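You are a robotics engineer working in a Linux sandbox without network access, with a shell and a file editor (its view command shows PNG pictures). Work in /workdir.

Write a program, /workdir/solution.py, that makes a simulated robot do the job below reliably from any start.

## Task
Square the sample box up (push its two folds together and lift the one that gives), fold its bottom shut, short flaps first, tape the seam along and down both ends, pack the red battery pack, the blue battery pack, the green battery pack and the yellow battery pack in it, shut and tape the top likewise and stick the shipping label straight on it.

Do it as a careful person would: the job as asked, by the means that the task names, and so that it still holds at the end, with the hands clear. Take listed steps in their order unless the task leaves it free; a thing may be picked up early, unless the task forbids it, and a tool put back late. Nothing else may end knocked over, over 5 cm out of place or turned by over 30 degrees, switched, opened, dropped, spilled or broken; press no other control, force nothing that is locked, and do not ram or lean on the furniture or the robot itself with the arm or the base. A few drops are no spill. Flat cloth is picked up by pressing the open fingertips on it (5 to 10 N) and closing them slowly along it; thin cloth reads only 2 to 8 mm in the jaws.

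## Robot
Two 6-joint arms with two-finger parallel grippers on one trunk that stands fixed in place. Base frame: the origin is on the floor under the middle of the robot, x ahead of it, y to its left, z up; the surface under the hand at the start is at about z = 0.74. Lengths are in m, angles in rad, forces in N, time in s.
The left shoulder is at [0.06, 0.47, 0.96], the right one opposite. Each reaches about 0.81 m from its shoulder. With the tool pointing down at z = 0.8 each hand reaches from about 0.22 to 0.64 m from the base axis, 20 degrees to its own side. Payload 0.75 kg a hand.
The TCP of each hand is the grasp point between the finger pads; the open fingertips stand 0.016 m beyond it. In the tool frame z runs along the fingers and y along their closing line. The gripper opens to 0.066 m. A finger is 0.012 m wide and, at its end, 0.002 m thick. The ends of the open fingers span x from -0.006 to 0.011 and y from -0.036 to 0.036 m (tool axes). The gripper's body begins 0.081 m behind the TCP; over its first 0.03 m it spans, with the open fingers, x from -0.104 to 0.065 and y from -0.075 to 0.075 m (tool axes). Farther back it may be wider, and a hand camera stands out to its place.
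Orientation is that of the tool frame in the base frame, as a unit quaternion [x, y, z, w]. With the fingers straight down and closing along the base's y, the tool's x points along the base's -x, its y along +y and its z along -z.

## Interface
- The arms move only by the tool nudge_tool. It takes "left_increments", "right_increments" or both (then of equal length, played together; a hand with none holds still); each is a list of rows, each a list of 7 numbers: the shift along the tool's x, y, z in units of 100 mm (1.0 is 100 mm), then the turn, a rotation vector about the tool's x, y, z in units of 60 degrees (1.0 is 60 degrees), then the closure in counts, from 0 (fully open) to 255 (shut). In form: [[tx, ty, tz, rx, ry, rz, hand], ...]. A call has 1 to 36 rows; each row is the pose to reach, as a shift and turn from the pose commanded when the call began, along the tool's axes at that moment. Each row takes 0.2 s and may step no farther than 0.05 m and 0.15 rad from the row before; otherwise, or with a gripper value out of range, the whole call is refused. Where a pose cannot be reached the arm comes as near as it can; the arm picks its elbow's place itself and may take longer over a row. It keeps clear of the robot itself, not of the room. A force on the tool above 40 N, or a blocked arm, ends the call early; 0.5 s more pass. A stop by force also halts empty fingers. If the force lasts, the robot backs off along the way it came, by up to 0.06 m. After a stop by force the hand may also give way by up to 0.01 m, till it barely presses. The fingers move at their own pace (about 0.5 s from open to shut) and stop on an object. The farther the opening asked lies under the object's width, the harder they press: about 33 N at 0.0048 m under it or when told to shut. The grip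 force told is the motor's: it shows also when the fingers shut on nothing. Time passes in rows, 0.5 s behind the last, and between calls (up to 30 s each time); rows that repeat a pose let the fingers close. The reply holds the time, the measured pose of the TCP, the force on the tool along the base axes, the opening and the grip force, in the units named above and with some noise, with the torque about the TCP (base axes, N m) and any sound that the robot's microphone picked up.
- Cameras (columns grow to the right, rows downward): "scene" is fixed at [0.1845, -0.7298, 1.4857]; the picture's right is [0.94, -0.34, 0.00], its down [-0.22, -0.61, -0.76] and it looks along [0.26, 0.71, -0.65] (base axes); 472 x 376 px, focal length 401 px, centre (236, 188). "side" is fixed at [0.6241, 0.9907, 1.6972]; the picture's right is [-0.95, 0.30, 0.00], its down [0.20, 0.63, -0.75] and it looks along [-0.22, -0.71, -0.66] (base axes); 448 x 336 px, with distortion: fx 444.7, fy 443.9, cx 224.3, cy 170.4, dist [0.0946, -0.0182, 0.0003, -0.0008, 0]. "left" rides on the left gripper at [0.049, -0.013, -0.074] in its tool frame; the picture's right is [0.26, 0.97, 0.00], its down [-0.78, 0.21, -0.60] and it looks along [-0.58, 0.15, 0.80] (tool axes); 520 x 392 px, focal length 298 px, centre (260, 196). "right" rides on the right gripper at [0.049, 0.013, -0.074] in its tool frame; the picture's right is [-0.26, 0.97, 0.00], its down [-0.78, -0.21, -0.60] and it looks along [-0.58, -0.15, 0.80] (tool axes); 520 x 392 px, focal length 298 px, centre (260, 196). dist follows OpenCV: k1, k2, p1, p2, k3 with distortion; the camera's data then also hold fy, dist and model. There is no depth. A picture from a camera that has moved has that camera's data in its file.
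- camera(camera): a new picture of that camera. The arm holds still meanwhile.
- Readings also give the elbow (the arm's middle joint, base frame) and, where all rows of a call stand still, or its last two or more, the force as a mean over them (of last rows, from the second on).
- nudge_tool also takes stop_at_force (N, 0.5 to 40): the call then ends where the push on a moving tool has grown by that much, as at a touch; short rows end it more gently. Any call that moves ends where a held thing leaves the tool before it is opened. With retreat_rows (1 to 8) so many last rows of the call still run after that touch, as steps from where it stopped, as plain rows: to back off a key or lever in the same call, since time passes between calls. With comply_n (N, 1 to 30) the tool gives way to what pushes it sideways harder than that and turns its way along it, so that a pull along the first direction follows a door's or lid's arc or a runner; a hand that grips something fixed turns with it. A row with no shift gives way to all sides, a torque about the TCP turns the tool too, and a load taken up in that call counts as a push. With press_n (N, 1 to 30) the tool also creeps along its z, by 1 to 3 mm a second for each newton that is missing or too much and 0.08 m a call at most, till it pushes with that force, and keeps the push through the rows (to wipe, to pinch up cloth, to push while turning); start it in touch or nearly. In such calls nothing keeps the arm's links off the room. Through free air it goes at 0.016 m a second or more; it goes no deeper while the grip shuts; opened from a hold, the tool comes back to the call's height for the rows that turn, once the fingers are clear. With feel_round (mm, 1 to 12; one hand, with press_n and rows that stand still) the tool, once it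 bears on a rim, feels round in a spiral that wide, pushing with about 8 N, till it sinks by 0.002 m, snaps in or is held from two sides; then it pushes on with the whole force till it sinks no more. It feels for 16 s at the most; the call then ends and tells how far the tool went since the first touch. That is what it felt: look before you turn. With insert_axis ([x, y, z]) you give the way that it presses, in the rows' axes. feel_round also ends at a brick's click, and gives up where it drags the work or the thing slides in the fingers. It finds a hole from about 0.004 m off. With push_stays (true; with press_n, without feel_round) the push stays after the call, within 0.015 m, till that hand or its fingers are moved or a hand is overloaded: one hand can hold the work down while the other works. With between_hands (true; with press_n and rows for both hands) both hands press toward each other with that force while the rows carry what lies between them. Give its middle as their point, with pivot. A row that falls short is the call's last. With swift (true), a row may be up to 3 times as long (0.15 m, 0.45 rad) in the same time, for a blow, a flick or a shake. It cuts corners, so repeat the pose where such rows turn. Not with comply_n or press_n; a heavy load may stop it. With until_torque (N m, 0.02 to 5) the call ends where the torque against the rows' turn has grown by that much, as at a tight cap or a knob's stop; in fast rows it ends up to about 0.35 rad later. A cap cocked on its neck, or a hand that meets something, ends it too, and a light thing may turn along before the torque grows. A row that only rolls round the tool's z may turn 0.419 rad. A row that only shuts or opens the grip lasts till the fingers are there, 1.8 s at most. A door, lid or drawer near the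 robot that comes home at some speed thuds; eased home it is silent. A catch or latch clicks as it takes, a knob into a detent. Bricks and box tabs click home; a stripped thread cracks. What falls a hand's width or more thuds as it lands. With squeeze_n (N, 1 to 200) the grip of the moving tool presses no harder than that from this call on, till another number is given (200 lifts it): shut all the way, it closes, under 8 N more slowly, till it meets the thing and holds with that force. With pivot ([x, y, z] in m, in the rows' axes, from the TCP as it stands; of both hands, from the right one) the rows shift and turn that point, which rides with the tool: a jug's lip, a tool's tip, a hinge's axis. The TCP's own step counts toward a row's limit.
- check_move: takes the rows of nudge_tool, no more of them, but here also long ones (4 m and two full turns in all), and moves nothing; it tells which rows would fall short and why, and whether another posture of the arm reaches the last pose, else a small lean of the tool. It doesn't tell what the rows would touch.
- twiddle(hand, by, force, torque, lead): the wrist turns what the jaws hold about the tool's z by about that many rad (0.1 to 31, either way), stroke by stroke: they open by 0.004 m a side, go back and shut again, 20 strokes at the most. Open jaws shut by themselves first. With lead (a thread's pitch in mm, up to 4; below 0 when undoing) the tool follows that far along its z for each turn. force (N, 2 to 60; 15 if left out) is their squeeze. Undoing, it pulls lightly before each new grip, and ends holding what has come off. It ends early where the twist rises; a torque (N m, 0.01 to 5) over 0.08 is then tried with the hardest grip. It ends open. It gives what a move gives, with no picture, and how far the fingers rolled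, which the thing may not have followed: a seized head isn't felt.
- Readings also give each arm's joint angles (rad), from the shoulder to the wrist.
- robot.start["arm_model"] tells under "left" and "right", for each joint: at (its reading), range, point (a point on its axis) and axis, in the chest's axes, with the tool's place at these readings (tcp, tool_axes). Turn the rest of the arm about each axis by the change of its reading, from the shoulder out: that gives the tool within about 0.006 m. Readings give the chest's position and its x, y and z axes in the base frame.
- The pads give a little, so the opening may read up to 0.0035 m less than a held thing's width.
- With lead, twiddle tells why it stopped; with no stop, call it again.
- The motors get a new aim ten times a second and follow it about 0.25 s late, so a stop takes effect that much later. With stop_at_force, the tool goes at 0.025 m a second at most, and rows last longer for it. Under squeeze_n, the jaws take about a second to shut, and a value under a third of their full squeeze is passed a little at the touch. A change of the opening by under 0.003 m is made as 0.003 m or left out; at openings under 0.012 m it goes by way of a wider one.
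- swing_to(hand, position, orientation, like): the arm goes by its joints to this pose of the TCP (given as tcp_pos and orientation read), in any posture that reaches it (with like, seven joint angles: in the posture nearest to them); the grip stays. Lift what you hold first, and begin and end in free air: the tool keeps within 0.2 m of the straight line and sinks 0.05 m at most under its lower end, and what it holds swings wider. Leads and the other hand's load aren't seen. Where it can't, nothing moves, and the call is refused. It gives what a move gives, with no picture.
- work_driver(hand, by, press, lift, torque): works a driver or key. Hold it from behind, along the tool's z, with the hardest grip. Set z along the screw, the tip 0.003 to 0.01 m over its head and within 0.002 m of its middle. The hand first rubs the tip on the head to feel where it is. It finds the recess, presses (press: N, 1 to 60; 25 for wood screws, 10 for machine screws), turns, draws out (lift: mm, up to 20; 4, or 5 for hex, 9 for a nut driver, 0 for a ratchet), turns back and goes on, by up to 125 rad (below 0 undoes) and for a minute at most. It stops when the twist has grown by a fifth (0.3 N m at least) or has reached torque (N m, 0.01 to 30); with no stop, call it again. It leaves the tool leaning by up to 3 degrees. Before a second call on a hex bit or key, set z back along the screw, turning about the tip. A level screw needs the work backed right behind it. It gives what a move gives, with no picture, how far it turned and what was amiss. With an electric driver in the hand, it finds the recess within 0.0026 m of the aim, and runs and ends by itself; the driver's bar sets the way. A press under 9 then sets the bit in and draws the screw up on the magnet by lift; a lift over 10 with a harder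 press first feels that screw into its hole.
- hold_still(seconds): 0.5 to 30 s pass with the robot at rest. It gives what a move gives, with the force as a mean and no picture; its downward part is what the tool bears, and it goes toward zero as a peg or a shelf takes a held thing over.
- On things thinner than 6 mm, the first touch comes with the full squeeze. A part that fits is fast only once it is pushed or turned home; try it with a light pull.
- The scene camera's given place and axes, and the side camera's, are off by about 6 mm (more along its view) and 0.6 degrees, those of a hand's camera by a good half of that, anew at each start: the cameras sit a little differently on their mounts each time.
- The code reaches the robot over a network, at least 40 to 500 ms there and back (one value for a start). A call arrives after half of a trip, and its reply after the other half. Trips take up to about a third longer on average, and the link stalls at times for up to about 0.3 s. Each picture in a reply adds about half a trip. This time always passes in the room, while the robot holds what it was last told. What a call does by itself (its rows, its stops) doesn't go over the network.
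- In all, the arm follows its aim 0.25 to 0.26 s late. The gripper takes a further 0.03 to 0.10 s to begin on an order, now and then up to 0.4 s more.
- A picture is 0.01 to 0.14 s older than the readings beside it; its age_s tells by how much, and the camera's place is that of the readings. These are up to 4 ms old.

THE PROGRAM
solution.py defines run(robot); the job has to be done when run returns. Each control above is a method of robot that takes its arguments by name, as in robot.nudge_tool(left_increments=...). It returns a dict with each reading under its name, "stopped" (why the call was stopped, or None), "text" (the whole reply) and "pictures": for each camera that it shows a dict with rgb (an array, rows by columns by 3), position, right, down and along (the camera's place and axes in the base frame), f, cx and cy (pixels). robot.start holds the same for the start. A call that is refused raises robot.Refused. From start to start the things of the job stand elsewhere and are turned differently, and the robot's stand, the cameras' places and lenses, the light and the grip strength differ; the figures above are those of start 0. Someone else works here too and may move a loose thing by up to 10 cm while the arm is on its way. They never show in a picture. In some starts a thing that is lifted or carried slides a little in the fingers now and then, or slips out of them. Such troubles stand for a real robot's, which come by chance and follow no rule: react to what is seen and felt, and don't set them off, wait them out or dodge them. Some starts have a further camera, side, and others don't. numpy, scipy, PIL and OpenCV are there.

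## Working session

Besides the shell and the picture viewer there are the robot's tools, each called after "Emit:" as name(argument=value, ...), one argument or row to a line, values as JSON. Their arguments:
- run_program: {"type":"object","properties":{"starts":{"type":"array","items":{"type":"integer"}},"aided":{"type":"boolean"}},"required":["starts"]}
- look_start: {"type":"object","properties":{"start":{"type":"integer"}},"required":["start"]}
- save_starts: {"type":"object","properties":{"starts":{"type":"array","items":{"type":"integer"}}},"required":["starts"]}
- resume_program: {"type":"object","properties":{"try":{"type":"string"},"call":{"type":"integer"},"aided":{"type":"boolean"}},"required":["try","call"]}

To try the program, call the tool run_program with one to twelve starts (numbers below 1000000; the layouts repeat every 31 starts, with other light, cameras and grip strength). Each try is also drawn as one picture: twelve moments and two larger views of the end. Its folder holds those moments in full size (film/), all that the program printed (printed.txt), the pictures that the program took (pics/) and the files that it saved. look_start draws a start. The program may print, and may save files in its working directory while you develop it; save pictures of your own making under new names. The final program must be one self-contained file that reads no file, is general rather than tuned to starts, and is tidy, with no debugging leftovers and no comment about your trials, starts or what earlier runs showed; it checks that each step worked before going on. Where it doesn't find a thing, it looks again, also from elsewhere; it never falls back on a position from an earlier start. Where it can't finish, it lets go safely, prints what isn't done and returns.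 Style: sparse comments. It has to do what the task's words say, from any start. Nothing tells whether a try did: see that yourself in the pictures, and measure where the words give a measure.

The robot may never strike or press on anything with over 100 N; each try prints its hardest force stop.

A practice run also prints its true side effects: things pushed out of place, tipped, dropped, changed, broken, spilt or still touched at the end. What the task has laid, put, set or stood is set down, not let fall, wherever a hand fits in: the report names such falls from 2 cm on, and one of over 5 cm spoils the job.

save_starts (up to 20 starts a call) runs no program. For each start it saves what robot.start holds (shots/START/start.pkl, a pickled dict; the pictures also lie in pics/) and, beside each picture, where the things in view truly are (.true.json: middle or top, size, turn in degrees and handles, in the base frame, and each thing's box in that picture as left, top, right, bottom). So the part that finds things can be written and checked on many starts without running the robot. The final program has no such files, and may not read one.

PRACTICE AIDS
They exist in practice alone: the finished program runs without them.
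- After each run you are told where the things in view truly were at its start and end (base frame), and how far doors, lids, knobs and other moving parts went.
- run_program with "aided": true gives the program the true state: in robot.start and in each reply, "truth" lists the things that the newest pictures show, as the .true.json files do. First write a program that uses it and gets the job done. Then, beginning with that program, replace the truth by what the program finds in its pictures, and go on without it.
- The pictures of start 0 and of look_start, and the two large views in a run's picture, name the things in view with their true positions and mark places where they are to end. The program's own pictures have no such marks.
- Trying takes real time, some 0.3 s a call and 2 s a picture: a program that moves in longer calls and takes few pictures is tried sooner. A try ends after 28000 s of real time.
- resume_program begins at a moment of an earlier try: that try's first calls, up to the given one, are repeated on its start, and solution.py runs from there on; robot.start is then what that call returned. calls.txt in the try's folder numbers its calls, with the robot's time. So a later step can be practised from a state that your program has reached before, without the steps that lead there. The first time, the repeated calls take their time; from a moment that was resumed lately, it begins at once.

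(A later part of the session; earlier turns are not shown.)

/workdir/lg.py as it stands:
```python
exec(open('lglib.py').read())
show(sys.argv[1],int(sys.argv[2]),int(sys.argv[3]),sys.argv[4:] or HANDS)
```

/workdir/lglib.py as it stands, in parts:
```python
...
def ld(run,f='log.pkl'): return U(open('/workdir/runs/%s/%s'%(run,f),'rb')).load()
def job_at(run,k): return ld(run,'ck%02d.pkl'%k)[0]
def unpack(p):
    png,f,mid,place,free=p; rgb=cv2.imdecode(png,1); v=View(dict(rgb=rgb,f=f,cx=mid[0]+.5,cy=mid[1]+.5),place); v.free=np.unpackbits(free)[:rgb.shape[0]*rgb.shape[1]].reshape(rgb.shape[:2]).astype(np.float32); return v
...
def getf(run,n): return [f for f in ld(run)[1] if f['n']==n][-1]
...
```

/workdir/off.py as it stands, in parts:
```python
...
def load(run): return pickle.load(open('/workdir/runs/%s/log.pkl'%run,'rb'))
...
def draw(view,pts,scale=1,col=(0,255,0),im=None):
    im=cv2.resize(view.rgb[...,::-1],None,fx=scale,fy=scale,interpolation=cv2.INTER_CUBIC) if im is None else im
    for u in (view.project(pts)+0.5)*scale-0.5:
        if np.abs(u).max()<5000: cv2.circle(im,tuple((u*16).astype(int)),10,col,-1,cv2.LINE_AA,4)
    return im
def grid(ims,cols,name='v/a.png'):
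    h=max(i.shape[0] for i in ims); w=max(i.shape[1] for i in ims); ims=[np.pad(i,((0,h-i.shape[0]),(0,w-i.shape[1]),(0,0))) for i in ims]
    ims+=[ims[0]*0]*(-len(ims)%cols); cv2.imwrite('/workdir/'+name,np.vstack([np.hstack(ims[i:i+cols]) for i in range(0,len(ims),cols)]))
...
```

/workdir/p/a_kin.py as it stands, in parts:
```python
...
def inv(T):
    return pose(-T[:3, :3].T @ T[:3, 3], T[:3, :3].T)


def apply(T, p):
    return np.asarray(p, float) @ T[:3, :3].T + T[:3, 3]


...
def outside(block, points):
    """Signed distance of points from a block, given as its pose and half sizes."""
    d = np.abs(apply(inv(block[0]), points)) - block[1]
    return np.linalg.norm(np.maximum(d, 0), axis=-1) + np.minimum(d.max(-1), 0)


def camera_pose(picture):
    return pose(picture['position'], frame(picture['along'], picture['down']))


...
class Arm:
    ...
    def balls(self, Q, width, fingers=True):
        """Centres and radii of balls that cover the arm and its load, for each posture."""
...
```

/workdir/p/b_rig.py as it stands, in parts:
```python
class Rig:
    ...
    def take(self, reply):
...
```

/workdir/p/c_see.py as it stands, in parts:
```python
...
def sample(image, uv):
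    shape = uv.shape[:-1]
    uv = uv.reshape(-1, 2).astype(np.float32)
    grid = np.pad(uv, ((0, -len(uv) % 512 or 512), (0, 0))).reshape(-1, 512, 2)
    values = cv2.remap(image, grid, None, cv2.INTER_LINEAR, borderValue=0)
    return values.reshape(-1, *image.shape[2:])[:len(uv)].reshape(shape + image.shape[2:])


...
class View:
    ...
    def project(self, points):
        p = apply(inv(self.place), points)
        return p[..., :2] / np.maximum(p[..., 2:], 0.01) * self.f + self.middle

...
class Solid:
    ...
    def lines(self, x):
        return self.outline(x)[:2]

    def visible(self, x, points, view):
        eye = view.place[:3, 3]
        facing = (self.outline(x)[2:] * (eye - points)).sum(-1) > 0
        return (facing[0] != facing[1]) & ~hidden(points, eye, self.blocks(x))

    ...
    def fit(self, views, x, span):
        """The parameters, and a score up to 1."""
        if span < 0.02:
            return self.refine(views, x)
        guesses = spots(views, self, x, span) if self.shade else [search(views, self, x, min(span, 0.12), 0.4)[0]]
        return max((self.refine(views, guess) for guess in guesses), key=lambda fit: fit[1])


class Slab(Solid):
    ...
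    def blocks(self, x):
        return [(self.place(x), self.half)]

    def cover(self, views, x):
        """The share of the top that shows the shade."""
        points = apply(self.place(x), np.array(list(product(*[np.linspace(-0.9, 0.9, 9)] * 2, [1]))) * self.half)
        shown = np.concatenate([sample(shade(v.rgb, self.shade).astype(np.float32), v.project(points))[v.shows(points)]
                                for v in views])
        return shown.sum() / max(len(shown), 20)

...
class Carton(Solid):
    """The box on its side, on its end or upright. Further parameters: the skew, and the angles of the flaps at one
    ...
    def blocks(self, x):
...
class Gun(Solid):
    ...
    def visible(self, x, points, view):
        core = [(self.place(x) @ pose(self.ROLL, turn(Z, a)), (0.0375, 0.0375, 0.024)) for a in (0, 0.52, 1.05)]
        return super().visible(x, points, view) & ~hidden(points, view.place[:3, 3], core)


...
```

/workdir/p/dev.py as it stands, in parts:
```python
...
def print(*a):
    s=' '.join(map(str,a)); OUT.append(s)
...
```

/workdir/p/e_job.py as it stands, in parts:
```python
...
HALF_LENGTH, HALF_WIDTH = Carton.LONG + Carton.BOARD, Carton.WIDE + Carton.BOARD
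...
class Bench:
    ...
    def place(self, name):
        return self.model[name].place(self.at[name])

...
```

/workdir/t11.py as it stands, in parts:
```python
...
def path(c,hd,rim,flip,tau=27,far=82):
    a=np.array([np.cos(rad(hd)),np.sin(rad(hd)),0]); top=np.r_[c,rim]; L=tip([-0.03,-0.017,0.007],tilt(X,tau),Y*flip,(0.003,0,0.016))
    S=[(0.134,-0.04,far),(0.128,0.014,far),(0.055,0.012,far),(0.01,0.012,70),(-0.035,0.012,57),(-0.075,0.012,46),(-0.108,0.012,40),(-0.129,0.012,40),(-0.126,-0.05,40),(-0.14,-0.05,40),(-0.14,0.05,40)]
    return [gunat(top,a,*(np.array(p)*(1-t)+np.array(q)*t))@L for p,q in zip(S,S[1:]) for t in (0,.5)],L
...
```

```bash
cd /workdir; cat > t29.py <<'E'
exec(open('lglib.py').read())
L,F=ld('050_start4')
for e in L:
    if e['n'] in (672,673,674,675):
        r=e['reply']; print(e['n'],{k:v for k,v in r.items() if k not in('truth',) and not k.startswith(('right','chest'))}); 
        if e['n']==673: print(np.array(e['args']['left_increments']).round(3))
E
python3 t29.py | cut -c1-600; sed -n 670,676p runs/050_start4/calls.txt; for s in 8 2; do python3 lg.py 050_start$s 660 700 left| grep -E "1849|1850|1853" | cut -c1-200; done
```

```text
672 {'stopped': None, 'time': 1297.4, 'left_tcp_pos': [0.3097, 0.0068, 0.8448], 'left_orientation': [0.585, 0.623, 0.354, 0.38], 'left_wrist_force': [1.2, -0.1, 4.4], 'left_mean force': [2.1, -0.34, 4.3], 'left_wrist_torque': [-0.03, -0.08, -0.03], 'left_width': 0.0099, 'left_grasp_force': 0.1, 'left_joint angles': [1.415, 0.745, 0.0, 1.567, -1.297, 1.143, 0.71], 'left_elbow': [0.0979, 0.2259, 1.14], "left joints allow a turn about the tool's z of": [0.524, -2.269]}
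673 {'stopped': None, 'time': 1298.4, 'left_tcp_pos': [0.3081, 0.0076, 0.8451], 'left_orientation': [0.582, 0.626, 0.355, 0.379], 'left_wrist_force': [2.9, -2.7, 3.4], 'left_wrist_torque': [0.0, -0.08, -0.1], 'left_width': 0.0099, 'left_grasp_force': 0.1, 'left_joint angles': [1.419, 0.745, 0.0, 1.567, -1.292, 1.15, 0.714], 'left_elbow': [0.0971, 0.226, 1.1401], 'left hand out of reach, approached as far as the arm can': "row 2 (row 2: the arm would meet the robot's body; short by 0.003 m and 0.0 rad)", "left joints allow a turn about the tool's z of": [0.0, -2.269]}
[[  0.004  -0.006  -0.042  -0.      0.002  -0.004 215.   ]
 [  0.009  -0.012  -0.084   0.      0.004  -0.007 215.   ]
 [  0.01   -0.022  -0.125   0.001   0.005  -0.01  215.   ]
 [ -0.012   0.054  -0.202  -0.     -0.003  -0.021 215.   ]
 [ -0.015   0.071  -0.249  -0.     -0.004  -0.021 215.   ]
 [ -0.015   0.078  -0.291  -0.     -0.004  -0.018 215.   ]
 [ -0.017   0.115  -0.32    0.     -0.004  -0.016 215.   ]
 [ -0.02    0.153  -0.349   0.     -0.005  -0.015 215.   ]
 [ -0.022   0.19   -0.378   0.     -0.005  -0.015 215.   ]
 [ -0.024   0.227  -0.407   0.     -0.005  -0.015 215.   ]
 [ -0.027   0.265  -0.436   0.     -0.006  -0.015 215.   ]
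 [ -0.031   0.303  -0.466   0.001  -0.006  -0.015 215.   ]
 [ -0.036   0.343  -0.495   0.001  -0.007  -0.016 215.   ]
 [ -0.042   0.383  -0.526   0.001  -0.008  -0.017 215.   ]
 [ -0.049   0.424  -0.556   0.001  -0.009  -0.018 215.   ]
 [ -0.057   0.465  -0.587   0.001  -0.01   -0.019 215.   ]
 [ -0.065   0.508  -0.619   0.001  -0.011  -0.021 215.   ]]
674 {'stopped': None, 'time': 1299.8, 'left_tcp_pos': [0.3076, 0.0077, 0.8451], 'left_orientation': [0.583, 0.625, 0.355, 0.378], 'left_wrist_force': [2.6, -2.4, 3.3], 'left_wrist_torque': [0.01, -0.06, -0.08], 'left_width': 0.0099, 'left_grasp_force': 0.1, 'left_joint angles': [1.419, 0.745, 0.0, 1.567, -1.292, 1.152, 0.714], 'left_elbow': [0.0971, 0.226, 1.1401]}
675 {'stopped': None, 'time': 1304.7, 'left_tcp_pos': [0.3348, 0.3742, 1.0499], 'left_orientation': [-0.003, 0.999, -0.016, 0.044], 'left_wrist_force': [1.7, -1.3, 1.4], 'left_wrist_torque': [0.0, -0.05, 0.02], 'left_width': 0.0658, 'left_grasp_force': 0.0, 'left_joint angles': [0.335, -0.284, 0.0, 1.908, 0.002, 1.426, 0.339], 'left_elbow': [0.035, 0.4792, 1.2648], "left joints allow a turn about the tool's z of": [3.316, -2.618]}
670 1293.4 s nudge_tool
671 1296.2 s nudge_tool
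672 1297.4 s nudge_tool
673 1298.4 s nudge_tool
674 1299.8 s nudge_tool
675 1304.7 s nudge_tool
676 1307.3 s nudge_tool
684 stick_label:1849,jaws:358 | l at [327 9 840] miss [0 1 -1] rot [0 0 0] push [0 0 0] F [0 -2 2] w 9.9  right wall 88
685 stick_label:1850,follow:322 | l at [320 9 840] miss [23 1 -62] rot [0 0 0] push [0 0 0] F [2 0 2] w 9.9  right wall 88
687 stick_label:1853,park:432 | l at [336 365 1038] miss [20 -6 -61] rot [0 0 0] push [0 0 0] F [2 -1 2] w 65.7  
678 stick_label:1849,jaws:358 | l at [330 15 840] miss [3 2 -1] rot [0 -1 0] push [0 0 0] F [2 3 6] w 9.0  right wall 88
679 stick_label:1850,follow:322 | l at [295 14 895] miss [-2 1 -6] rot [1 1 0] push [0 0 0] F [0 -1 -1] w 10.1  right wall 88
681 stick_label:1853,park:432 | l at [307 377 1098] miss [-1 -2 1] rot [-1 0 0] push [0 0 0] F [1 -1 0] w 65.9  
```

```bash
cd /workdir; cat > t29.py <<'E'
exec(open('lglib.py').read())
import collections
C=collections.Counter()
for f in sorted(glob.glob('runs/0[45]*/log.pkl')):
    run=f.split('/')[1]
    try: L,F=ld(run)
    except Exception as e: continue
    for e in L:
        for k,v in e['reply'].items():
            C[k]+=1
            if 'reach' in k or 'short' in k: print(run,e['n'],e.get('where',[''])[:2],k[:20],v)
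print(C)
L,F=ld('050_start4'); rig=job_at('050_start4',21).rig
for e in L:
    if e['n'] in (672,673):
        rig.take(e['reply']); c,r=rig.arm['left'].balls(rig.q['left'],0.01); print((outside(rig.blocks['platform'][0],c[0])-r).round(3))
E
python3 t29.py | cut -c1-1500; python3 lg.py 050_start0 156 180 | cut -c1-230
```

```text
156 square:1409,bend_box:1435 | l at [376 55 828] miss [6 -2 9] rot [0 -1 0] push [0 0 0] F [0 0 2] w 0.0  
157 square:1409,bend_box:1435 | r at [398 -290 835] miss [2 6 5] rot [1 0 0] push [0 0 0] F [0 0 1] w 66.0  
158 square:1409,bend_box:1437 | l at [373 58 753] miss [4 -1 6] rot [0 0 0] push [0 0 0] F [-1 3 1] w 0.0 | r at [398 -292 768] miss [1 6 4] rot [1 0 0] push [0 0 0] F [0 1 1] w 66.0  
159 square:1409,bend_box:1438 | l at [374 57 751] miss [4 -2 3] rot [0 -1 0] push [0 0 0] F [-1 0 2] w 0.0 | r at [398 -296 765] miss [1 2 1] rot [0 -1 1] push [0 0 0] F [1 0 1] w 66.0  
160 square:1409,bend_box:1438 | l at [373 59 749] miss [4 -1 2] rot [0 0 0] push [0 0 0] F [0 1 1] w 0.0 | r at [397 -298 763] miss [0 0 -1] rot [0 0 0] push [0 0 0] F [0 0 2] w 66.0  
161 square:1409,bend_box:1438 | l at [370 60 747] miss [0 0 0] rot [0 0 0] push [0 0 0] F [-1 0 2] w 0.0  
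162 square:1409,bend_box:1439 | l at [370 59 740] miss [0 1 1] rot [0 0 0] push [0 0 -4] F [-2 5 8] w 0.0 | r at [394 -294 759] miss [-3 -2 -1] rot [0 1 -1] push [0 0 0] F [-2 -1 1] w 66.0  
163 square:1409,bend_box:1440 | r at [395 -293 759] miss [-1 -1 -1] rot [0 0 0] push [0 0 0] F [0 0 1] w 66.0  
164 square:1409,bend_box:1440 | r at [395 -293 759] miss [-1 -1 -1] rot [0 0 0] push [0 0 0] F [-2 -1 1] w 66.0  
165 square:1409,bend_box:1440 | r at [396 -292 760] miss [0 0 0] rot [0 0 0] push [0 0 0] F [-3 0 1] w 66.0  
166 square:1409,bend_box:1444 | l at [370 59 740] miss [0 1 0] rot [0 0 0] push [0 0 -4] F [-4 6 9] w 0.0 | r at [400 -282 763] miss [4 1 3] rot [0 -1 0] push [0 0 0] F [-2 -1 1] w 66.0  
167 square:1409,bend_box:1444 | l at [371 58 740] miss [2 1 0] rot [0 0 0] push [1 -12 -4] F [-4 20 8] w 0.0 | r at [401 -279 763] miss [6 3 3] rot [0 -1 0] push [-1 15 0] F [1 -19 1] w 66.0  
168 square:1409,bend_box:1444 | l at [372 58 740] miss [2 0 0] rot [0 0 0] push [1 -12 -4] F [-1 15 6] w 0.0 | r at [401 -279 774] miss [6 2 4] rot [0 -1 0] push [-1 15 -1] F [2 -14 -2] w 66.0  
169 square:1409,bend_box:1444 | l at [372 58 740] miss [2 0 0] rot [0 0 0] push [1 -11 -4] F [-3 14 9] w 0.0 | r at [400 -278 789] miss [5 1 3] rot [0 -1 0] push [-1 14 -1] F [2 -13 -1] w 66.0  
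170 square:1409,bend_box:1444 | l at [372 58 740] miss [2 0 0] rot [0 0 0] push [0 -5 -4] F [-2 10 9] w 0.0 | r at [402 -274 814] miss [8 -9 3] rot [0 -1 0] push [-1 8 -1] F [1 -12 0] w 66.0  
171 square:1409,bend_box:1445 | l at [379 65 740] miss [10 8 0] rot [0 0 1] push [0 0 -4] F [-1 9 10] w 0.0 | r at [386 -146 895] miss [1 4 4] rot [0 -1 1] push [0 3 -2] F [-2 -2 0] w 66.0  
172 square:1409,bend_box:1447 | r at [389 -147 891] miss [4 2 2] rot [0 -1 0] push [0 2 -5] F [-1 -1 1] w 66.0  
173 square:1409,bend_box:1448 | l at [356 184 940] miss [-4 -2 0] rot [-1 1 -1] push [0 0 0] F [0 0 -1] w 0.0  
174 square:1409,bend_box:1450 | r at [389 -127 889] miss [6 -4 0] rot [-1 -1 0] push [0 0 -5] F [-2 -2 0] w 66.0  
175 square:1409,bend_box:1450 | r at [388 -91 884] miss [7 -4 3] rot [0 -1 0] push [0 0 -3] F [-2 -3 -1] w 66.0  
176 square:1409,bend_box:1450 | r at [386 -57 872] miss [8 -2 6] rot [0 -2 0] push [0 0 -1] F [-2 -3 0] w 66.0  
177 square:1409,bend_box:1450 | r at [386 -34 853] miss [9 -3 7] rot [0 -2 0] push [0 0 0] F [-2 -3 0] w 66.0  
179 square:1409,bend_box:1452 | r at [389 -114 974] miss [7 -3 7] rot [0 -2 0] push [0 0 0] F [0 -1 -2] w 66.0  
180 square:1409,bend_box:1455 | l at [265 68 1032] miss [-2 -3 1] rot [0 0 -1] push [0 0 0] F [-1 3 -1] w 66.0  Traceback (most recent call last):
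  File "/workdir/t29.py", line 9, in <module>
    for k,v in e['reply'].items():
               ~^^^^^^^^^
TypeError: string indices must be integers, not 'str'
```

```bash
cd /workdir; sed -i "s/        for k,v in e\['reply'\].items():/        if not isinstance(e,dict): break\n        for k,v in e['reply'].items():/" t29.py; python3 t29.py | cut -c1-1300; python3 lg.py 050_start4 183 190 | cut -c1-230; python3 lg.py 046_start0 157 163 | cut -c1-230; ls runs/050_start0/film; sed -n 165,172p runs/050_start0/calls.txt
```

```text
048_start4 197 ['stand_up:1513', 'tip_box:1485'] left hand out of rea row 16 (row 16: joint 4 at its end (1 is at the shoulder); short by 0.009 m and 0.07 rad)
050_start4 348 ['tape:1782', 'find_box:1354'] right hand out of re row 4 (row 4: the arm can't take that pose from this posture; short by 0.018 m and 0.087 rad)
050_start4 673 ['stick_label:1850', 'follow:322'] left hand out of rea row 2 (row 2: the arm would meet the robot's body; short by 0.003 m and 0.0 rad)
050_start8 685 ['stick_label:1850', 'follow:322'] left hand out of rea row 3 (row 3: the arm would meet the robot's body; short by 0.004 m and 0.0 rad)
Counter({'stopped': 5742, 'truth': 5742, 'time': 4627, 'left_tcp_pos': 4627, 'left_orientation': 4627, 'left_wrist_force': 4627, 'left_wrist_torque': 4627, 'left_width': 4627, 'left_grasp_force': 4627, 'left_joint angles': 4627, 'left_elbow': 4627, 'right_tcp_pos': 4627, 'right_orientation': 4627, 'right_wrist_force': 4627, 'right_wrist_torque': 4627, 'right_width': 4627, 'right_grasp_force': 4627, 'right_joint angles': 4627, 'right_elbow': 4627, 'chest position': 4627, 'chest axes': 4627, "right joints allow a turn about the tool's z of": 2505, "left joints allow a turn about the tool's z of": 2464, 'left_mean force': 1124, 'right_mean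 force': 1124, 'taken': 1115, 'heard': 96, 'stops so far': 9, 'left hand out of reach, approached as far as the arm can': 3, 'stopped in row 12 (left hand)': 2, 'stopped in row 11 (right hand)': 2, 'stopped in row 6 (left hand)': 1, 'right hand out of reach, approached as far as the arm can': 1})
[0.148 0.123 0.099 0.141 0.109 0.075 0.018 0.114 0.047 0.058 0.054 0.055 0.04  0.06  0.265 0.225 0.184 0.144 0.103]
[0.147 0.122 0.098 0.14  0.108 0.073 0.017 0.113 0.046 0.057 0.054 0.055 0.04  0.06  0.265 0.225 0.184 0.144 0.104]
183 square:1409,bend_box:1440 | r at [411 -341 760] miss [-2 0 -1] rot [0 0 0] push [0 0 0] F [-1 -1 0] w 66.0  right wall 2
184 square:1409,bend_box:1440 | r at [411 -341 760] miss [-2 0 -1] rot [0 0 0] push [0 0 0] F [0 -1 1] w 66.0  right wall 2
185 square:1409,bend_box:1444 | l at [318 -3 740] miss [2 1 1] rot [0 0 0] push [0 0 -4] F [-5 10 14] w 0.0 | r at [411 -332 759] miss [1 0 -1] rot [0 0 0] push [0 0 0] F [-1 0 0] w 66.0  right wall 2
186 square:1409,bend_box:1444 | l at [319 -3 740] miss [3 1 1] rot [0 0 0] push [3 -12 -4] F [-4 15 10] w 0.0 | r at [411 -331 759] miss [0 1 -1] rot [0 0 0] push [-4 14 0] F [4 -16 2] w 66.0  right wall 2
187 square:1409,bend_box:1444 | l at [319 -4 740] miss [3 0 1] rot [0 0 0] push [3 -12 -4] F [-5 17 7] w 0.0 | r at [412 -329 773] miss [2 1 3] rot [0 0 0] push [-4 14 -1] F [5 -15 -1] w 66.0  right wall 7
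188 square:1409,bend_box:1444 | l at [321 -5 740] miss [4 0 1] rot [0 0 0] push [3 -11 -4] F [-5 14 8] w 0.0 | r at [410 -328 788] miss [1 1 3] rot [0 0 0] push [-4 13 -1] F [2 -14 0] w 66.0  right wall 13
189 square:1409,bend_box:1444 | l at [320 -4 740] miss [4 0 1] rot [0 0 0] push [1 -5 -4] F [-2 9 7] w 0.0 | r at [410 -319 815] miss [4 -3 3] rot [0 -1 -1] push [-2 8 -1] F [1 -8 -1] w 66.0  right wall 24
190 square:1409,bend_box:1445 | l at [321 -4 740] miss [5 0 1] rot [0 0 0] push [0 0 -4] F [-2 4 9] w 0.0 | r at [379 -202 903] miss [5 2 12] rot [1 -2 0] push [-1 3 -2] F [-2 -5 8] w 66.0  right wall 85
157 square:1409,bend_box:1440 | r at [409 -286 758] miss [-2 0 -2] rot [0 0 0] push [0 0 0] F [-1 -1 1] w 66.0  
158 square:1409,bend_box:1444 | l at [349 57 740] miss [1 -1 1] rot [0 0 0] push [0 0 -4] F [-2 4 8] w 0.0 | r at [411 -278 760] miss [2 -1 0] rot [0 0 0] push [0 0 0] F [-1 -1 1] w 66.0  
159 square:1409,bend_box:1444 | l at [350 57 740] miss [2 -2 0] rot [0 0 0] push [2 -12 -4] F [-2 15 10] w 0.0 | r at [412 -276 760] miss [3 0 0] rot [0 0 0] push [-3 15 0] F [2 -14 0] w 66.0  
160 square:1409,bend_box:1444 | l at [349 57 740] miss [2 -2 0] rot [0 0 0] push [2 -12 -4] F [-4 15 6] w 0.0 | r at [411 -275 772] miss [3 1 2] rot [0 0 1] push [-3 15 -1] F [3 -14 -1] w 66.0  
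161 square:1409,bend_box:1444 | l at [349 57 740] miss [2 -2 0] rot [0 0 0] push [2 -11 -4] F [-2 14 6] w 0.0 | r at [412 -272 789] miss [4 1 3] rot [0 -1 1] push [-3 14 -1] F [2 -14 -1] w 66.0  
162 square:1409,bend_box:1444 | l at [349 57 740] miss [2 -2 0] rot [0 0 0] push [1 -5 -4] F [-1 7 8] w 0.0 | r at [411 -263 814] miss [6 -3 3] rot [0 -1 0] push [-1 8 -1] F [1 -9 0] w 66.0  
163 square:1409,bend_box:1445 | l at [352 58 740] miss [5 0 0] rot [0 0 0] push [0 0 -4] F [-1 4 6] w 0.0 | r at [392 -143 904] miss [8 3 13] rot [1 -2 0] push [-1 3 -2] F [-3 -6 12] w 66.0  
00_0s.png
01_22s.png
02_39s.png
03_66s.png
04_90s.png
05_112s.png
06_149s.png
07_205s.png
08_254s.png
09_317s.png
10_379s.png
11_460s.png
165 371.6 s nudge_tool
166 373.2 s nudge_tool
167 375.2 s nudge_tool
168 376.9 s nudge_tool
169 378.7 s nudge_tool
170 381.3 s nudge_tool
171 385.6 s nudge_tool
172 387.5 s nudge_tool
```

```bash
cd /workdir; python3 - <<'E'
import cv2
im=cv2.imread('runs/050_start0/film/10_379s.png'); print(im.shape)
cv2.imwrite('v/a.png',cv2.resize(im[100:330,120:400],None,fx=3.5,fy=3.5,interpolation=cv2.INTER_CUBIC))
E
grep -h "left wall turns" runs/0[0-4]*/printed.txt | head; ls runs/050_start0; ls runs | tr '\n' ' '
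```

```text
(400, 640, 3)
calls.txt
ck00.pkl
ck01.pkl
ck02.pkl
ck03.pkl
ck04.pkl
film
film.png
log.pkl
out.txt
pics
printed.txt
s01.png
s02.png
s03.png
s04.png
solution.py
survey.pkl
003_start0 004_start0 004_start8 005_start8 006_start8 007_start8 008_start0 009_start0 010_start0 011_start0 012_start0 013_start0 013_start34 013_start8 014_start0 015_start0 016_start0 017_start0 018_start0 019_start0 020_start0 021_start0 022_start0 023_start0 024_start0 025_start0 026_start0 027_start0 028_start0 029_start0 030_start0 031_start0 032_start0 033_start0 034_start0 035_start0 036_start0 037_start0 038_start0 039_start0 040_start0 041_start0 042_start0 043_start0 043_start11 043_start12 043_start23 044_start0 044_start12 044_start4 045_start0 045_start12 045_start4 045_start8 046_start0 046_start4 046_start8 047_start0 048_start4 049_start0 050_start0 050_start2 050_start4 050_start8 
```

View /workdir/v/a.png

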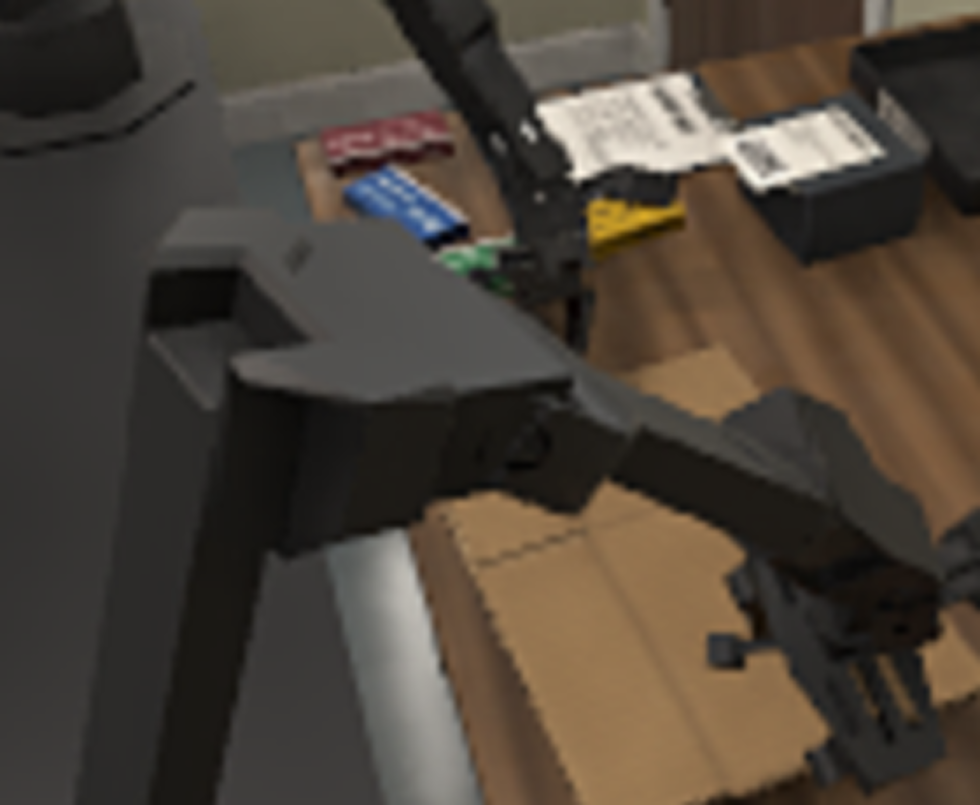

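```bash
cd /workdir; cat > t30.py <<'E'
exec(open('lglib.py').read())
ims=[]
for run,n in (('050_start2',407),('050_start4',146),('050_start4',500),('050_start2',424)):
    f=getf(run,n); V=[unpack(p) for p in f['views'][-1]]
    fits=[m.fit(V,np.array(x,float),0.01) for m,x in f['guesses']]
    print(run,n,[(round(m.height,3),round(s,2),round(m.cover(V,x),2)) for (m,_),(x,s) in zip(f['guesses'],fits)])
    m,x0=f['guesses'][0]; im=None
    for x,c in ((np.array(x0,float),(255,0,255)),(fits[0][0],(0,255,0))):
        P,_=m.lines(x); im=draw(V[0],P[m.visible(x,P,V[0])],1.4,c,im)
    ims.append(im)
cv2.imwrite('v/a.png',np.vstack([np.hstack(ims[:2]),np.hstack(ims[2:])]))
E
python3 t30.py; cat off.py | head -30
```

```text
050_start2 407 [(0.024, 0.55, np.float32(0.6)), (0.04, 0.6, np.float32(0.55)), (0.06, np.float32(0.59), np.float32(0.45))]
050_start4 146 [(0.04, 0.77, np.float32(0.64)), (0.02, 0.92, np.float32(0.66)), (0.06, 0.28, np.float32(0.5))]
050_start4 500 [(0.064, 0.82, np.float32(0.74)), (0.02, 0.57, np.float32(0.59)), (0.04, 0.85, np.float32(0.77))]
050_start2 424 [(0.02, np.float32(0.0), np.float32(0.0))]
import pickle,sys,glob,time,os
for f in sorted(glob.glob('/workdir/p/[a-h]_*.py')): exec(compile(open(f).read(),f,'exec'))
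np.set_printoptions(suppress=True,linewidth=200,precision=4)
def load(run): return pickle.load(open('/workdir/runs/%s/log.pkl'%run,'rb'))
def campose(p):
    u,_,vt=np.linalg.svd(np.column_stack([p['right'],p['down'],p['along']])); return pose(p['position'],u@vt)
def tcp(r,h): return pose(r[h+'_tcp_pos'],Rot.from_quat(r[h+'_orientation']).as_matrix())
def draw(view,pts,scale=1,col=(0,255,0),im=None):
    im=cv2.resize(view.rgb[...,::-1],None,fx=scale,fy=scale,interpolation=cv2.INTER_CUBIC) if im is None else im
    for u in (view.project(pts)+0.5)*scale-0.5:
        if np.abs(u).max()<5000: cv2.circle(im,tuple((u*16).astype(int)),10,col,-1,cv2.LINE_AA,4)
    return im
def grid(ims,cols,name='v/a.png'):
    h=max(i.shape[0] for i in ims); w=max(i.shape[1] for i in ims); ims=[np.pad(i,((0,h-i.shape[0]),(0,w-i.shape[1]),(0,0))) for i in ims]
    ims+=[ims[0]*0]*(-len(ims)%cols); cv2.imwrite('/workdir/'+name,np.vstack([np.hstack(ims[i:i+cols]) for i in range(0,len(ims),cols)]))
def survey(run):
    st,L=load(run); arms={h:Arm(h) for h in HANDS}
    for h in HANDS: arms[h].eye=inv(tcp(st,h))@campose(st['pictures'][h])
    shots=[(e['args']['camera'],e['q'][e['args']['camera']],View(e['reply']['pictures'][e['args']['camera']],None)) for e in L if e['call']=='camera' and e['args']['camera'] in HANDS][:22]
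    Q=[arms[h].nearest(arms[h].ik(campose(e['reply']['pictures'][h])@inv(arms[h].eye)),e['q'][h]) for e in L if e['call']=='camera' for h in [e['args']['camera']] if h in HANDS][:22]
    if os.environ.get('V'): print([np.abs(np.degrees(a-s[1])).max().round(2) for a,s in zip(Q,shots)],[e['reply']['pictures'][e['args']['camera']]['age_s'] for e in L if e['call']=='camera'][:8],L[4]['reply']['pictures'] if 0 else '')
    shots=[(h,q,v) for (h,_,v),q in zip(shots,Q)]
    T={}
    for e in L:
        if e['call']=='camera':
            for t in e['reply'].get('truth') or []: T[(t['name'],*np.round(t.get('centre',t.get('top')),2)[:2])]=t
    return arms,shots,list(T.values())
```

View /workdir/v/a.png

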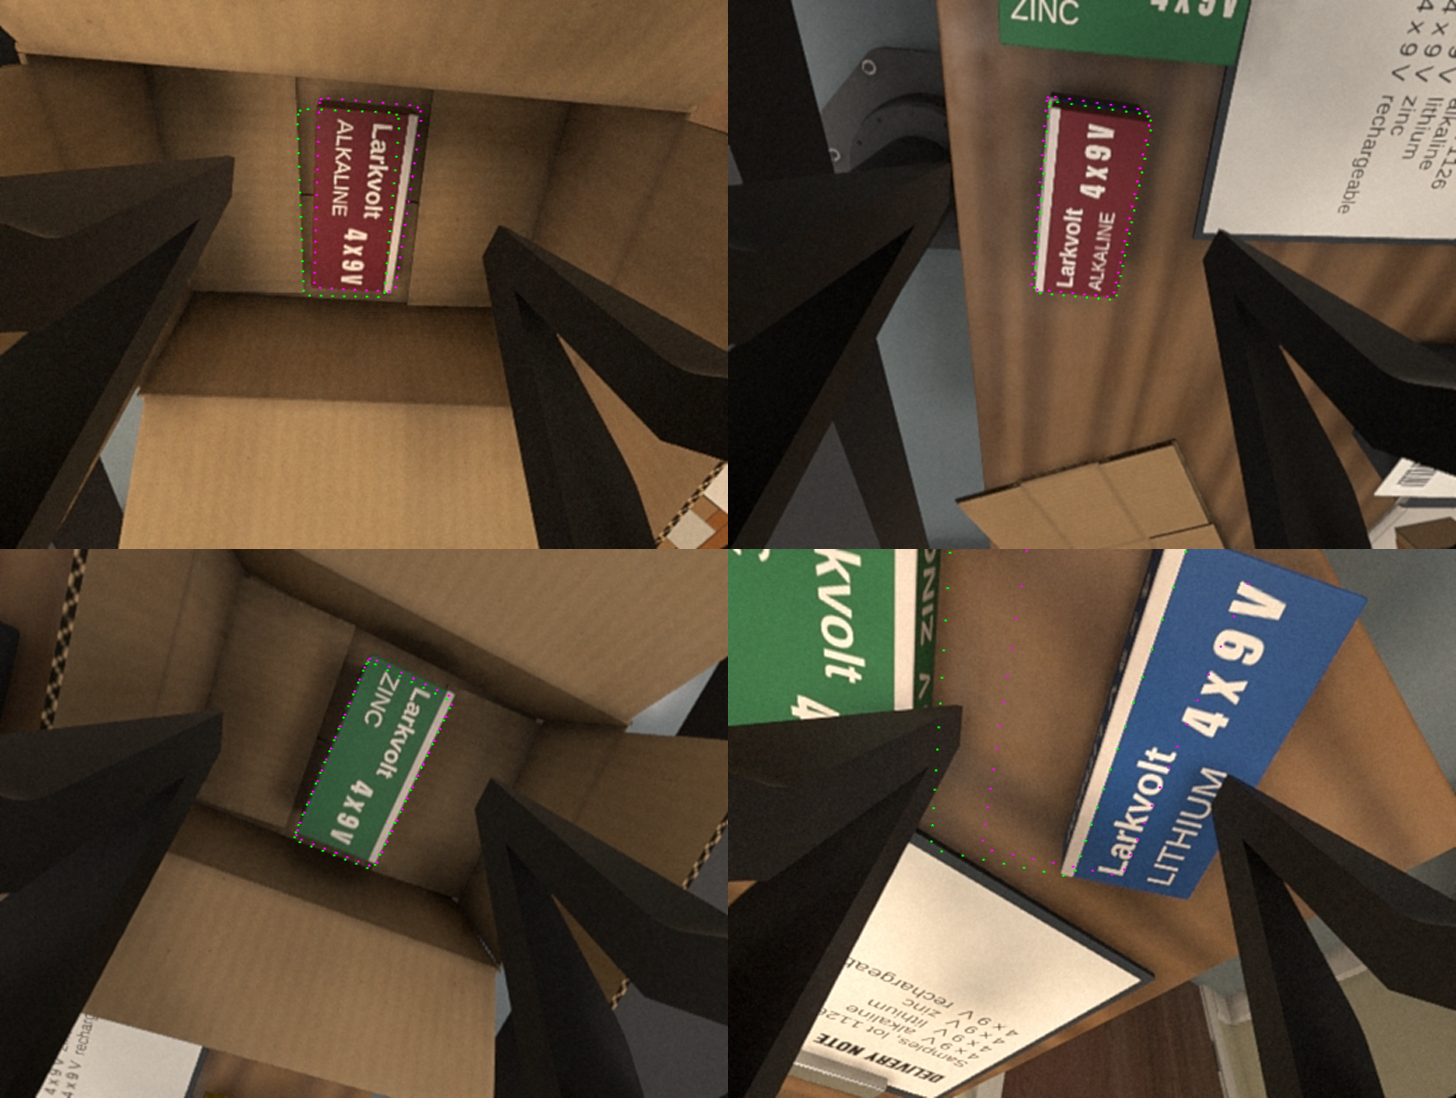

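```bash
cd /workdir; cat > t31.py <<'E'
exec(open('lglib.py').read())
ims=[]
im=cv2.imread('runs/049_start0/s10.png'); 
a=cv2.imread('shots/0/pics/000_scene.png') if os.path.exists('shots/0/pics/000_scene.png') else cv2.imread('start0/pics/000_scene.png')
best=[]
for run in ('050_start4','050_start8','050_start2'):
    for f in sorted(glob.glob('runs/%s/pics/*.png'%run)):
        if 'left' in f or 'right' in f:
            import json; d=json.load(open(f[:-3]+'json')); v=View(dict(rgb=cv2.imread(f)[...,::-1],f=d['f'],cx=d['cx'],cy=d['cy']),camera_pose(d))
            P=np.array([[0.68,-0.05,0.76],[0.68,-0.33,0.76],[0.78,-0.33,0.98],[0.78,-0.05,0.98]]); uv=v.project(P)
            if (apply(inv(v.place),P)[:,2]>0.05).all() and (uv>-40).all() and (uv<[560,430]).all(): best.append((cv2.contourArea(uv.astype(np.float32)),f))
best.sort(reverse=True); print(best[:4])
grid([cv2.resize(cv2.imread(f),None,fx=1.5,fy=1.5,interpolation=cv2.INTER_CUBIC) for _,f in best[:2]]+[cv2.resize(cv2.imread('runs/050_start%d/s21.png'%s),None,fx=1.5,fy=1.5,interpolation=cv2.INTER_CUBIC) for s in (8,2)],2)
E
python3 t31.py
```

```text
[(38890.27495291666, 'runs/050_start8/pics/049_right.png'), (38480.80748335435, 'runs/050_start2/pics/049_right.png'), (38466.92095008097, 'runs/050_start4/pics/048_right.png'), (34693.90420685522, 'runs/050_start2/pics/151_left.png')]
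```

View /workdir/v/a.png

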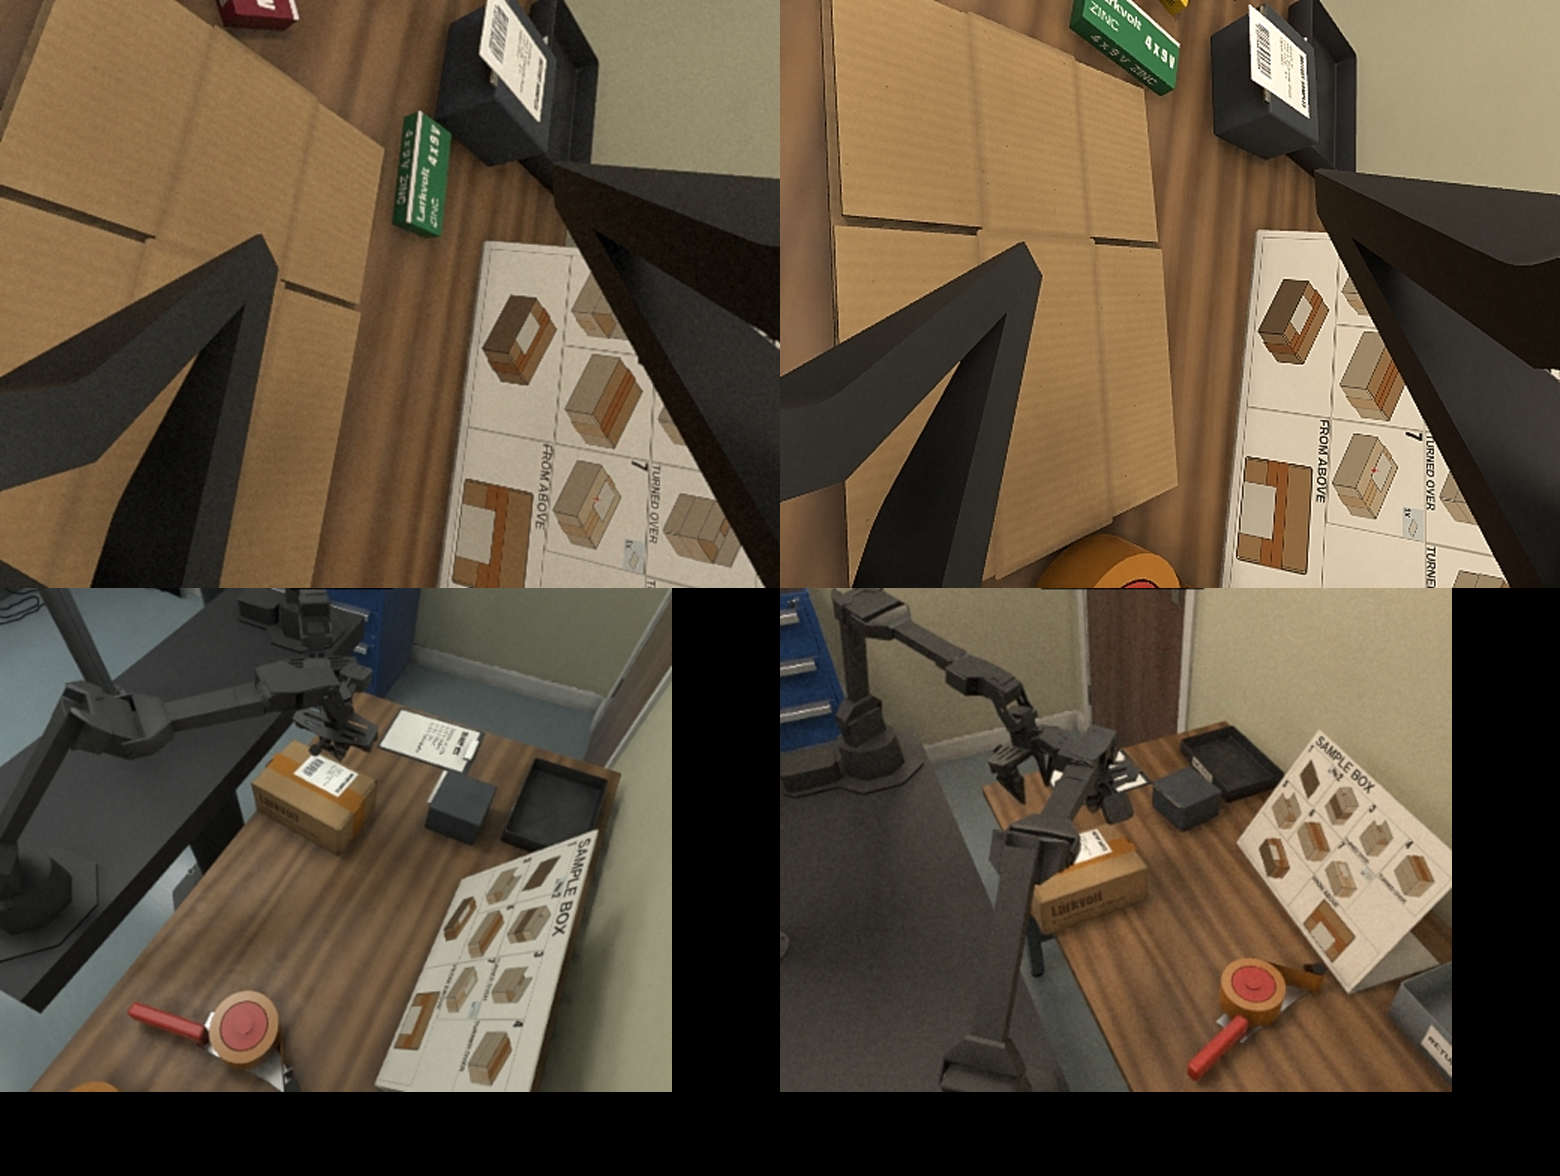

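```bash
cd /workdir; cat > t32.py <<'E'
exec(open('lglib.py').read())
ims=[]
def strip(v,top,a,b):
    s=np.arange(-0.185,0.185,0.001); y=np.arange(-0.07,0.07,0.001)
    P=top+a*np.clip(s,-HALF_LENGTH,HALF_LENGTH)[None,:,None]-Z*np.maximum(np.abs(s)-HALF_LENGTH,0)[None,:,None]+b*y[:,None,None]
    return sample(v.rgb,v.project(P))*sample(v.free,v.project(P))[...,None]
for run in ('050_start4','050_start8','050_start2','049_start0'):
    L,F=ld(run); ns=[e['n'] for e in L if e['call']=='camera' and e['where'][0].startswith('tape') and e['where'][1].startswith('find_box')]
    for f in F:
        if f['n'] in ns and f['name']=='box':
            m=f['guesses'][0][0]; B=m.place(f['x']); top=B[:3,3]+Z*(Carton.RIM+0.0018)
            for p in f['views'][-1]:
                im=strip(unpack(p),top,B[:3,0],B[:3,1]); t=np.log(im+6.); sat=t[...,0]-t[...,2]
                print(run,f['n'],'seam %.2f card %.2f | near %.2f card %.2f'%(np.median(sat[55:85,90:280]),np.median(sat[10:35,90:280]),np.median(sat[55:85,45:68]),np.median(sat[10:35,45:68])))
                ims.append(im[...,::-1].astype(np.uint8))
grid(ims,4)
E
python3 t32.py
```

```text
Traceback (most recent call last):
  File "/workdir/t32.py", line 8, in <module>
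    L,F=ld(run); ns=[e['n'] for e in L if e['call']=='camera' and e['where'][0].startswith('tape') and e['where'][1].startswith('find_box')]
                                                                  ~~~~~~~~~~^^^
IndexError: list index out of range
```

View /workdir/v/a.png

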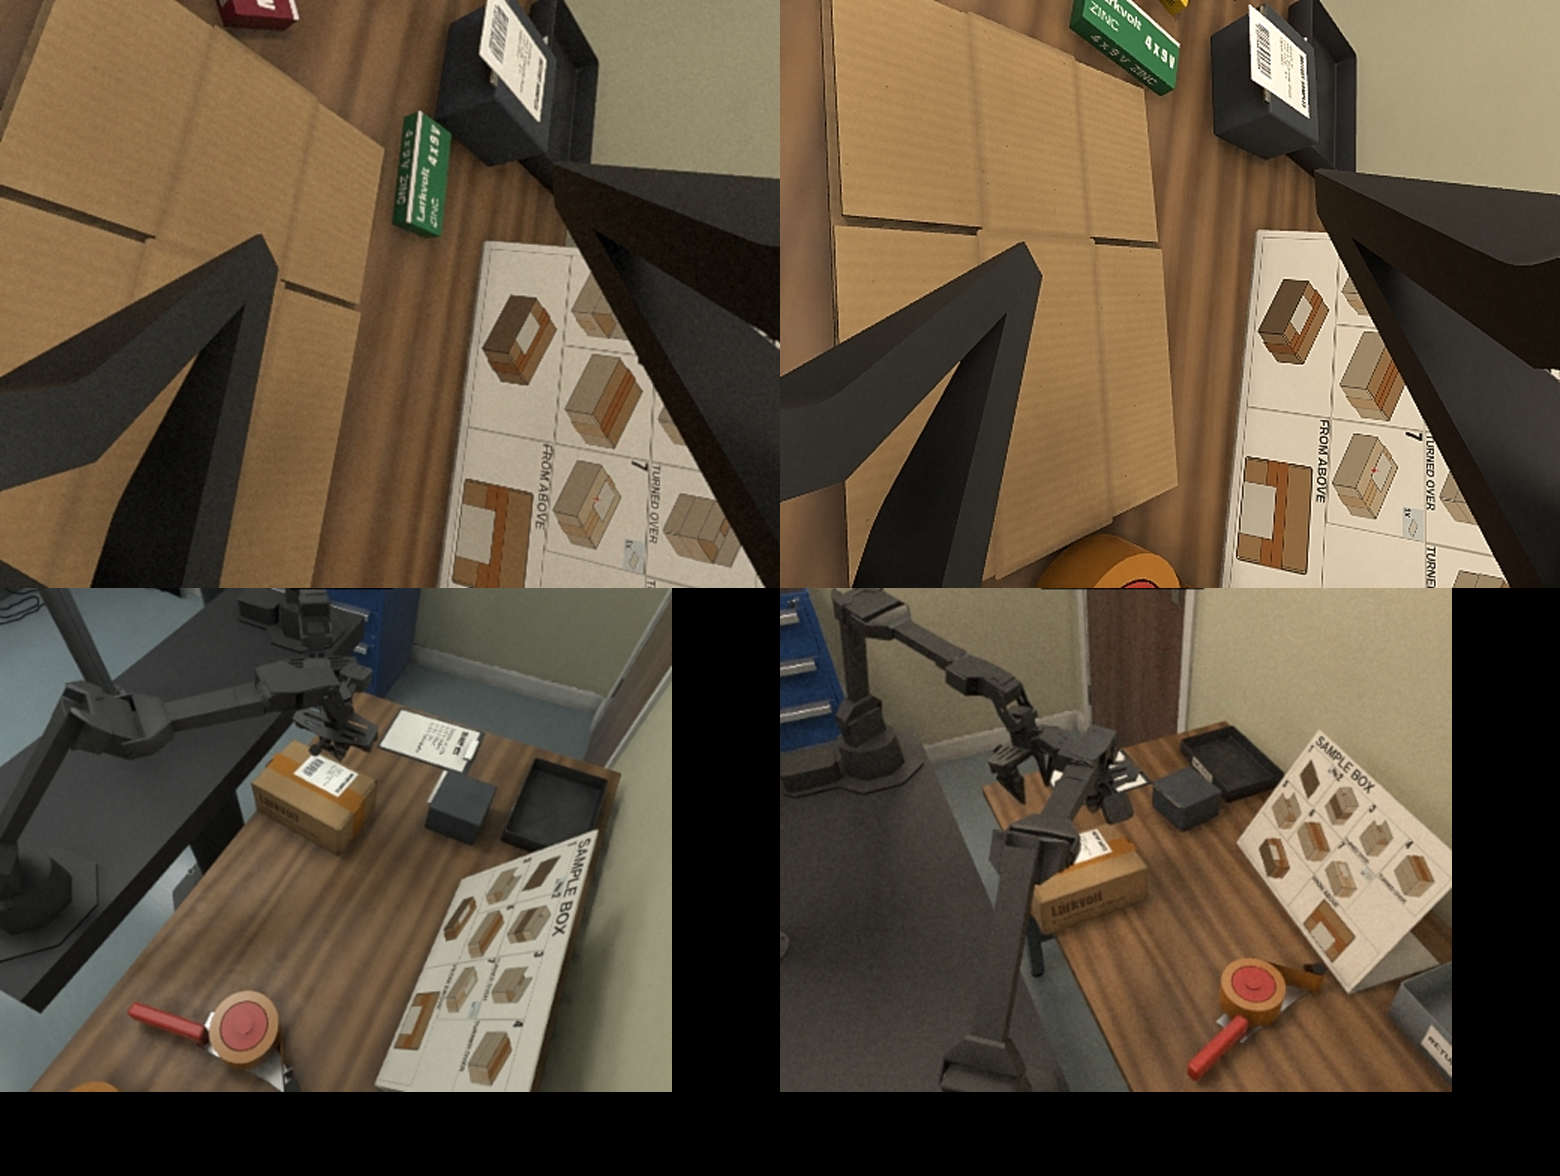

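```bash
cd /workdir; sed -i "s/and e\['where'\]\[0\].startswith/and len(e['where'])>1 and e['where'][0].startswith/" t32.py; python3 t32.py
```

```text
050_start4 351 seam 1.32 card 0.63 | near 0.92 card 0.00
050_start4 351 seam 1.33 card 0.65 | near 0.00 card 0.00
050_start4 643 seam 1.31 card 0.63 | near 1.08 card 0.00
050_start4 643 seam 1.33 card 0.65 | near 0.00 card 0.00
050_start8 335 seam 1.23 card 0.53 | near 0.80 card 0.00
050_start8 335 seam 1.28 card 0.62 | near 1.34 card 0.00
050_start8 655 seam 1.23 card 0.54 | near 1.01 card 0.00
050_start8 655 seam 1.26 card 0.63 | near 1.29 card 0.00
050_start2 321 seam 1.42 card 0.71 | near 0.91 card 0.00
050_start2 321 seam 1.33 card 0.64 | near 0.00 card 0.00
050_start2 649 seam 1.42 card 0.72 | near 1.05 card 0.00
050_start2 649 seam 1.32 card 0.64 | near 1.12 card 0.00
049_start0 323 seam 1.28 card 0.57 | near 0.93 card 0.00
049_start0 323 seam 1.23 card 0.59 | near 1.30 card 0.00
```

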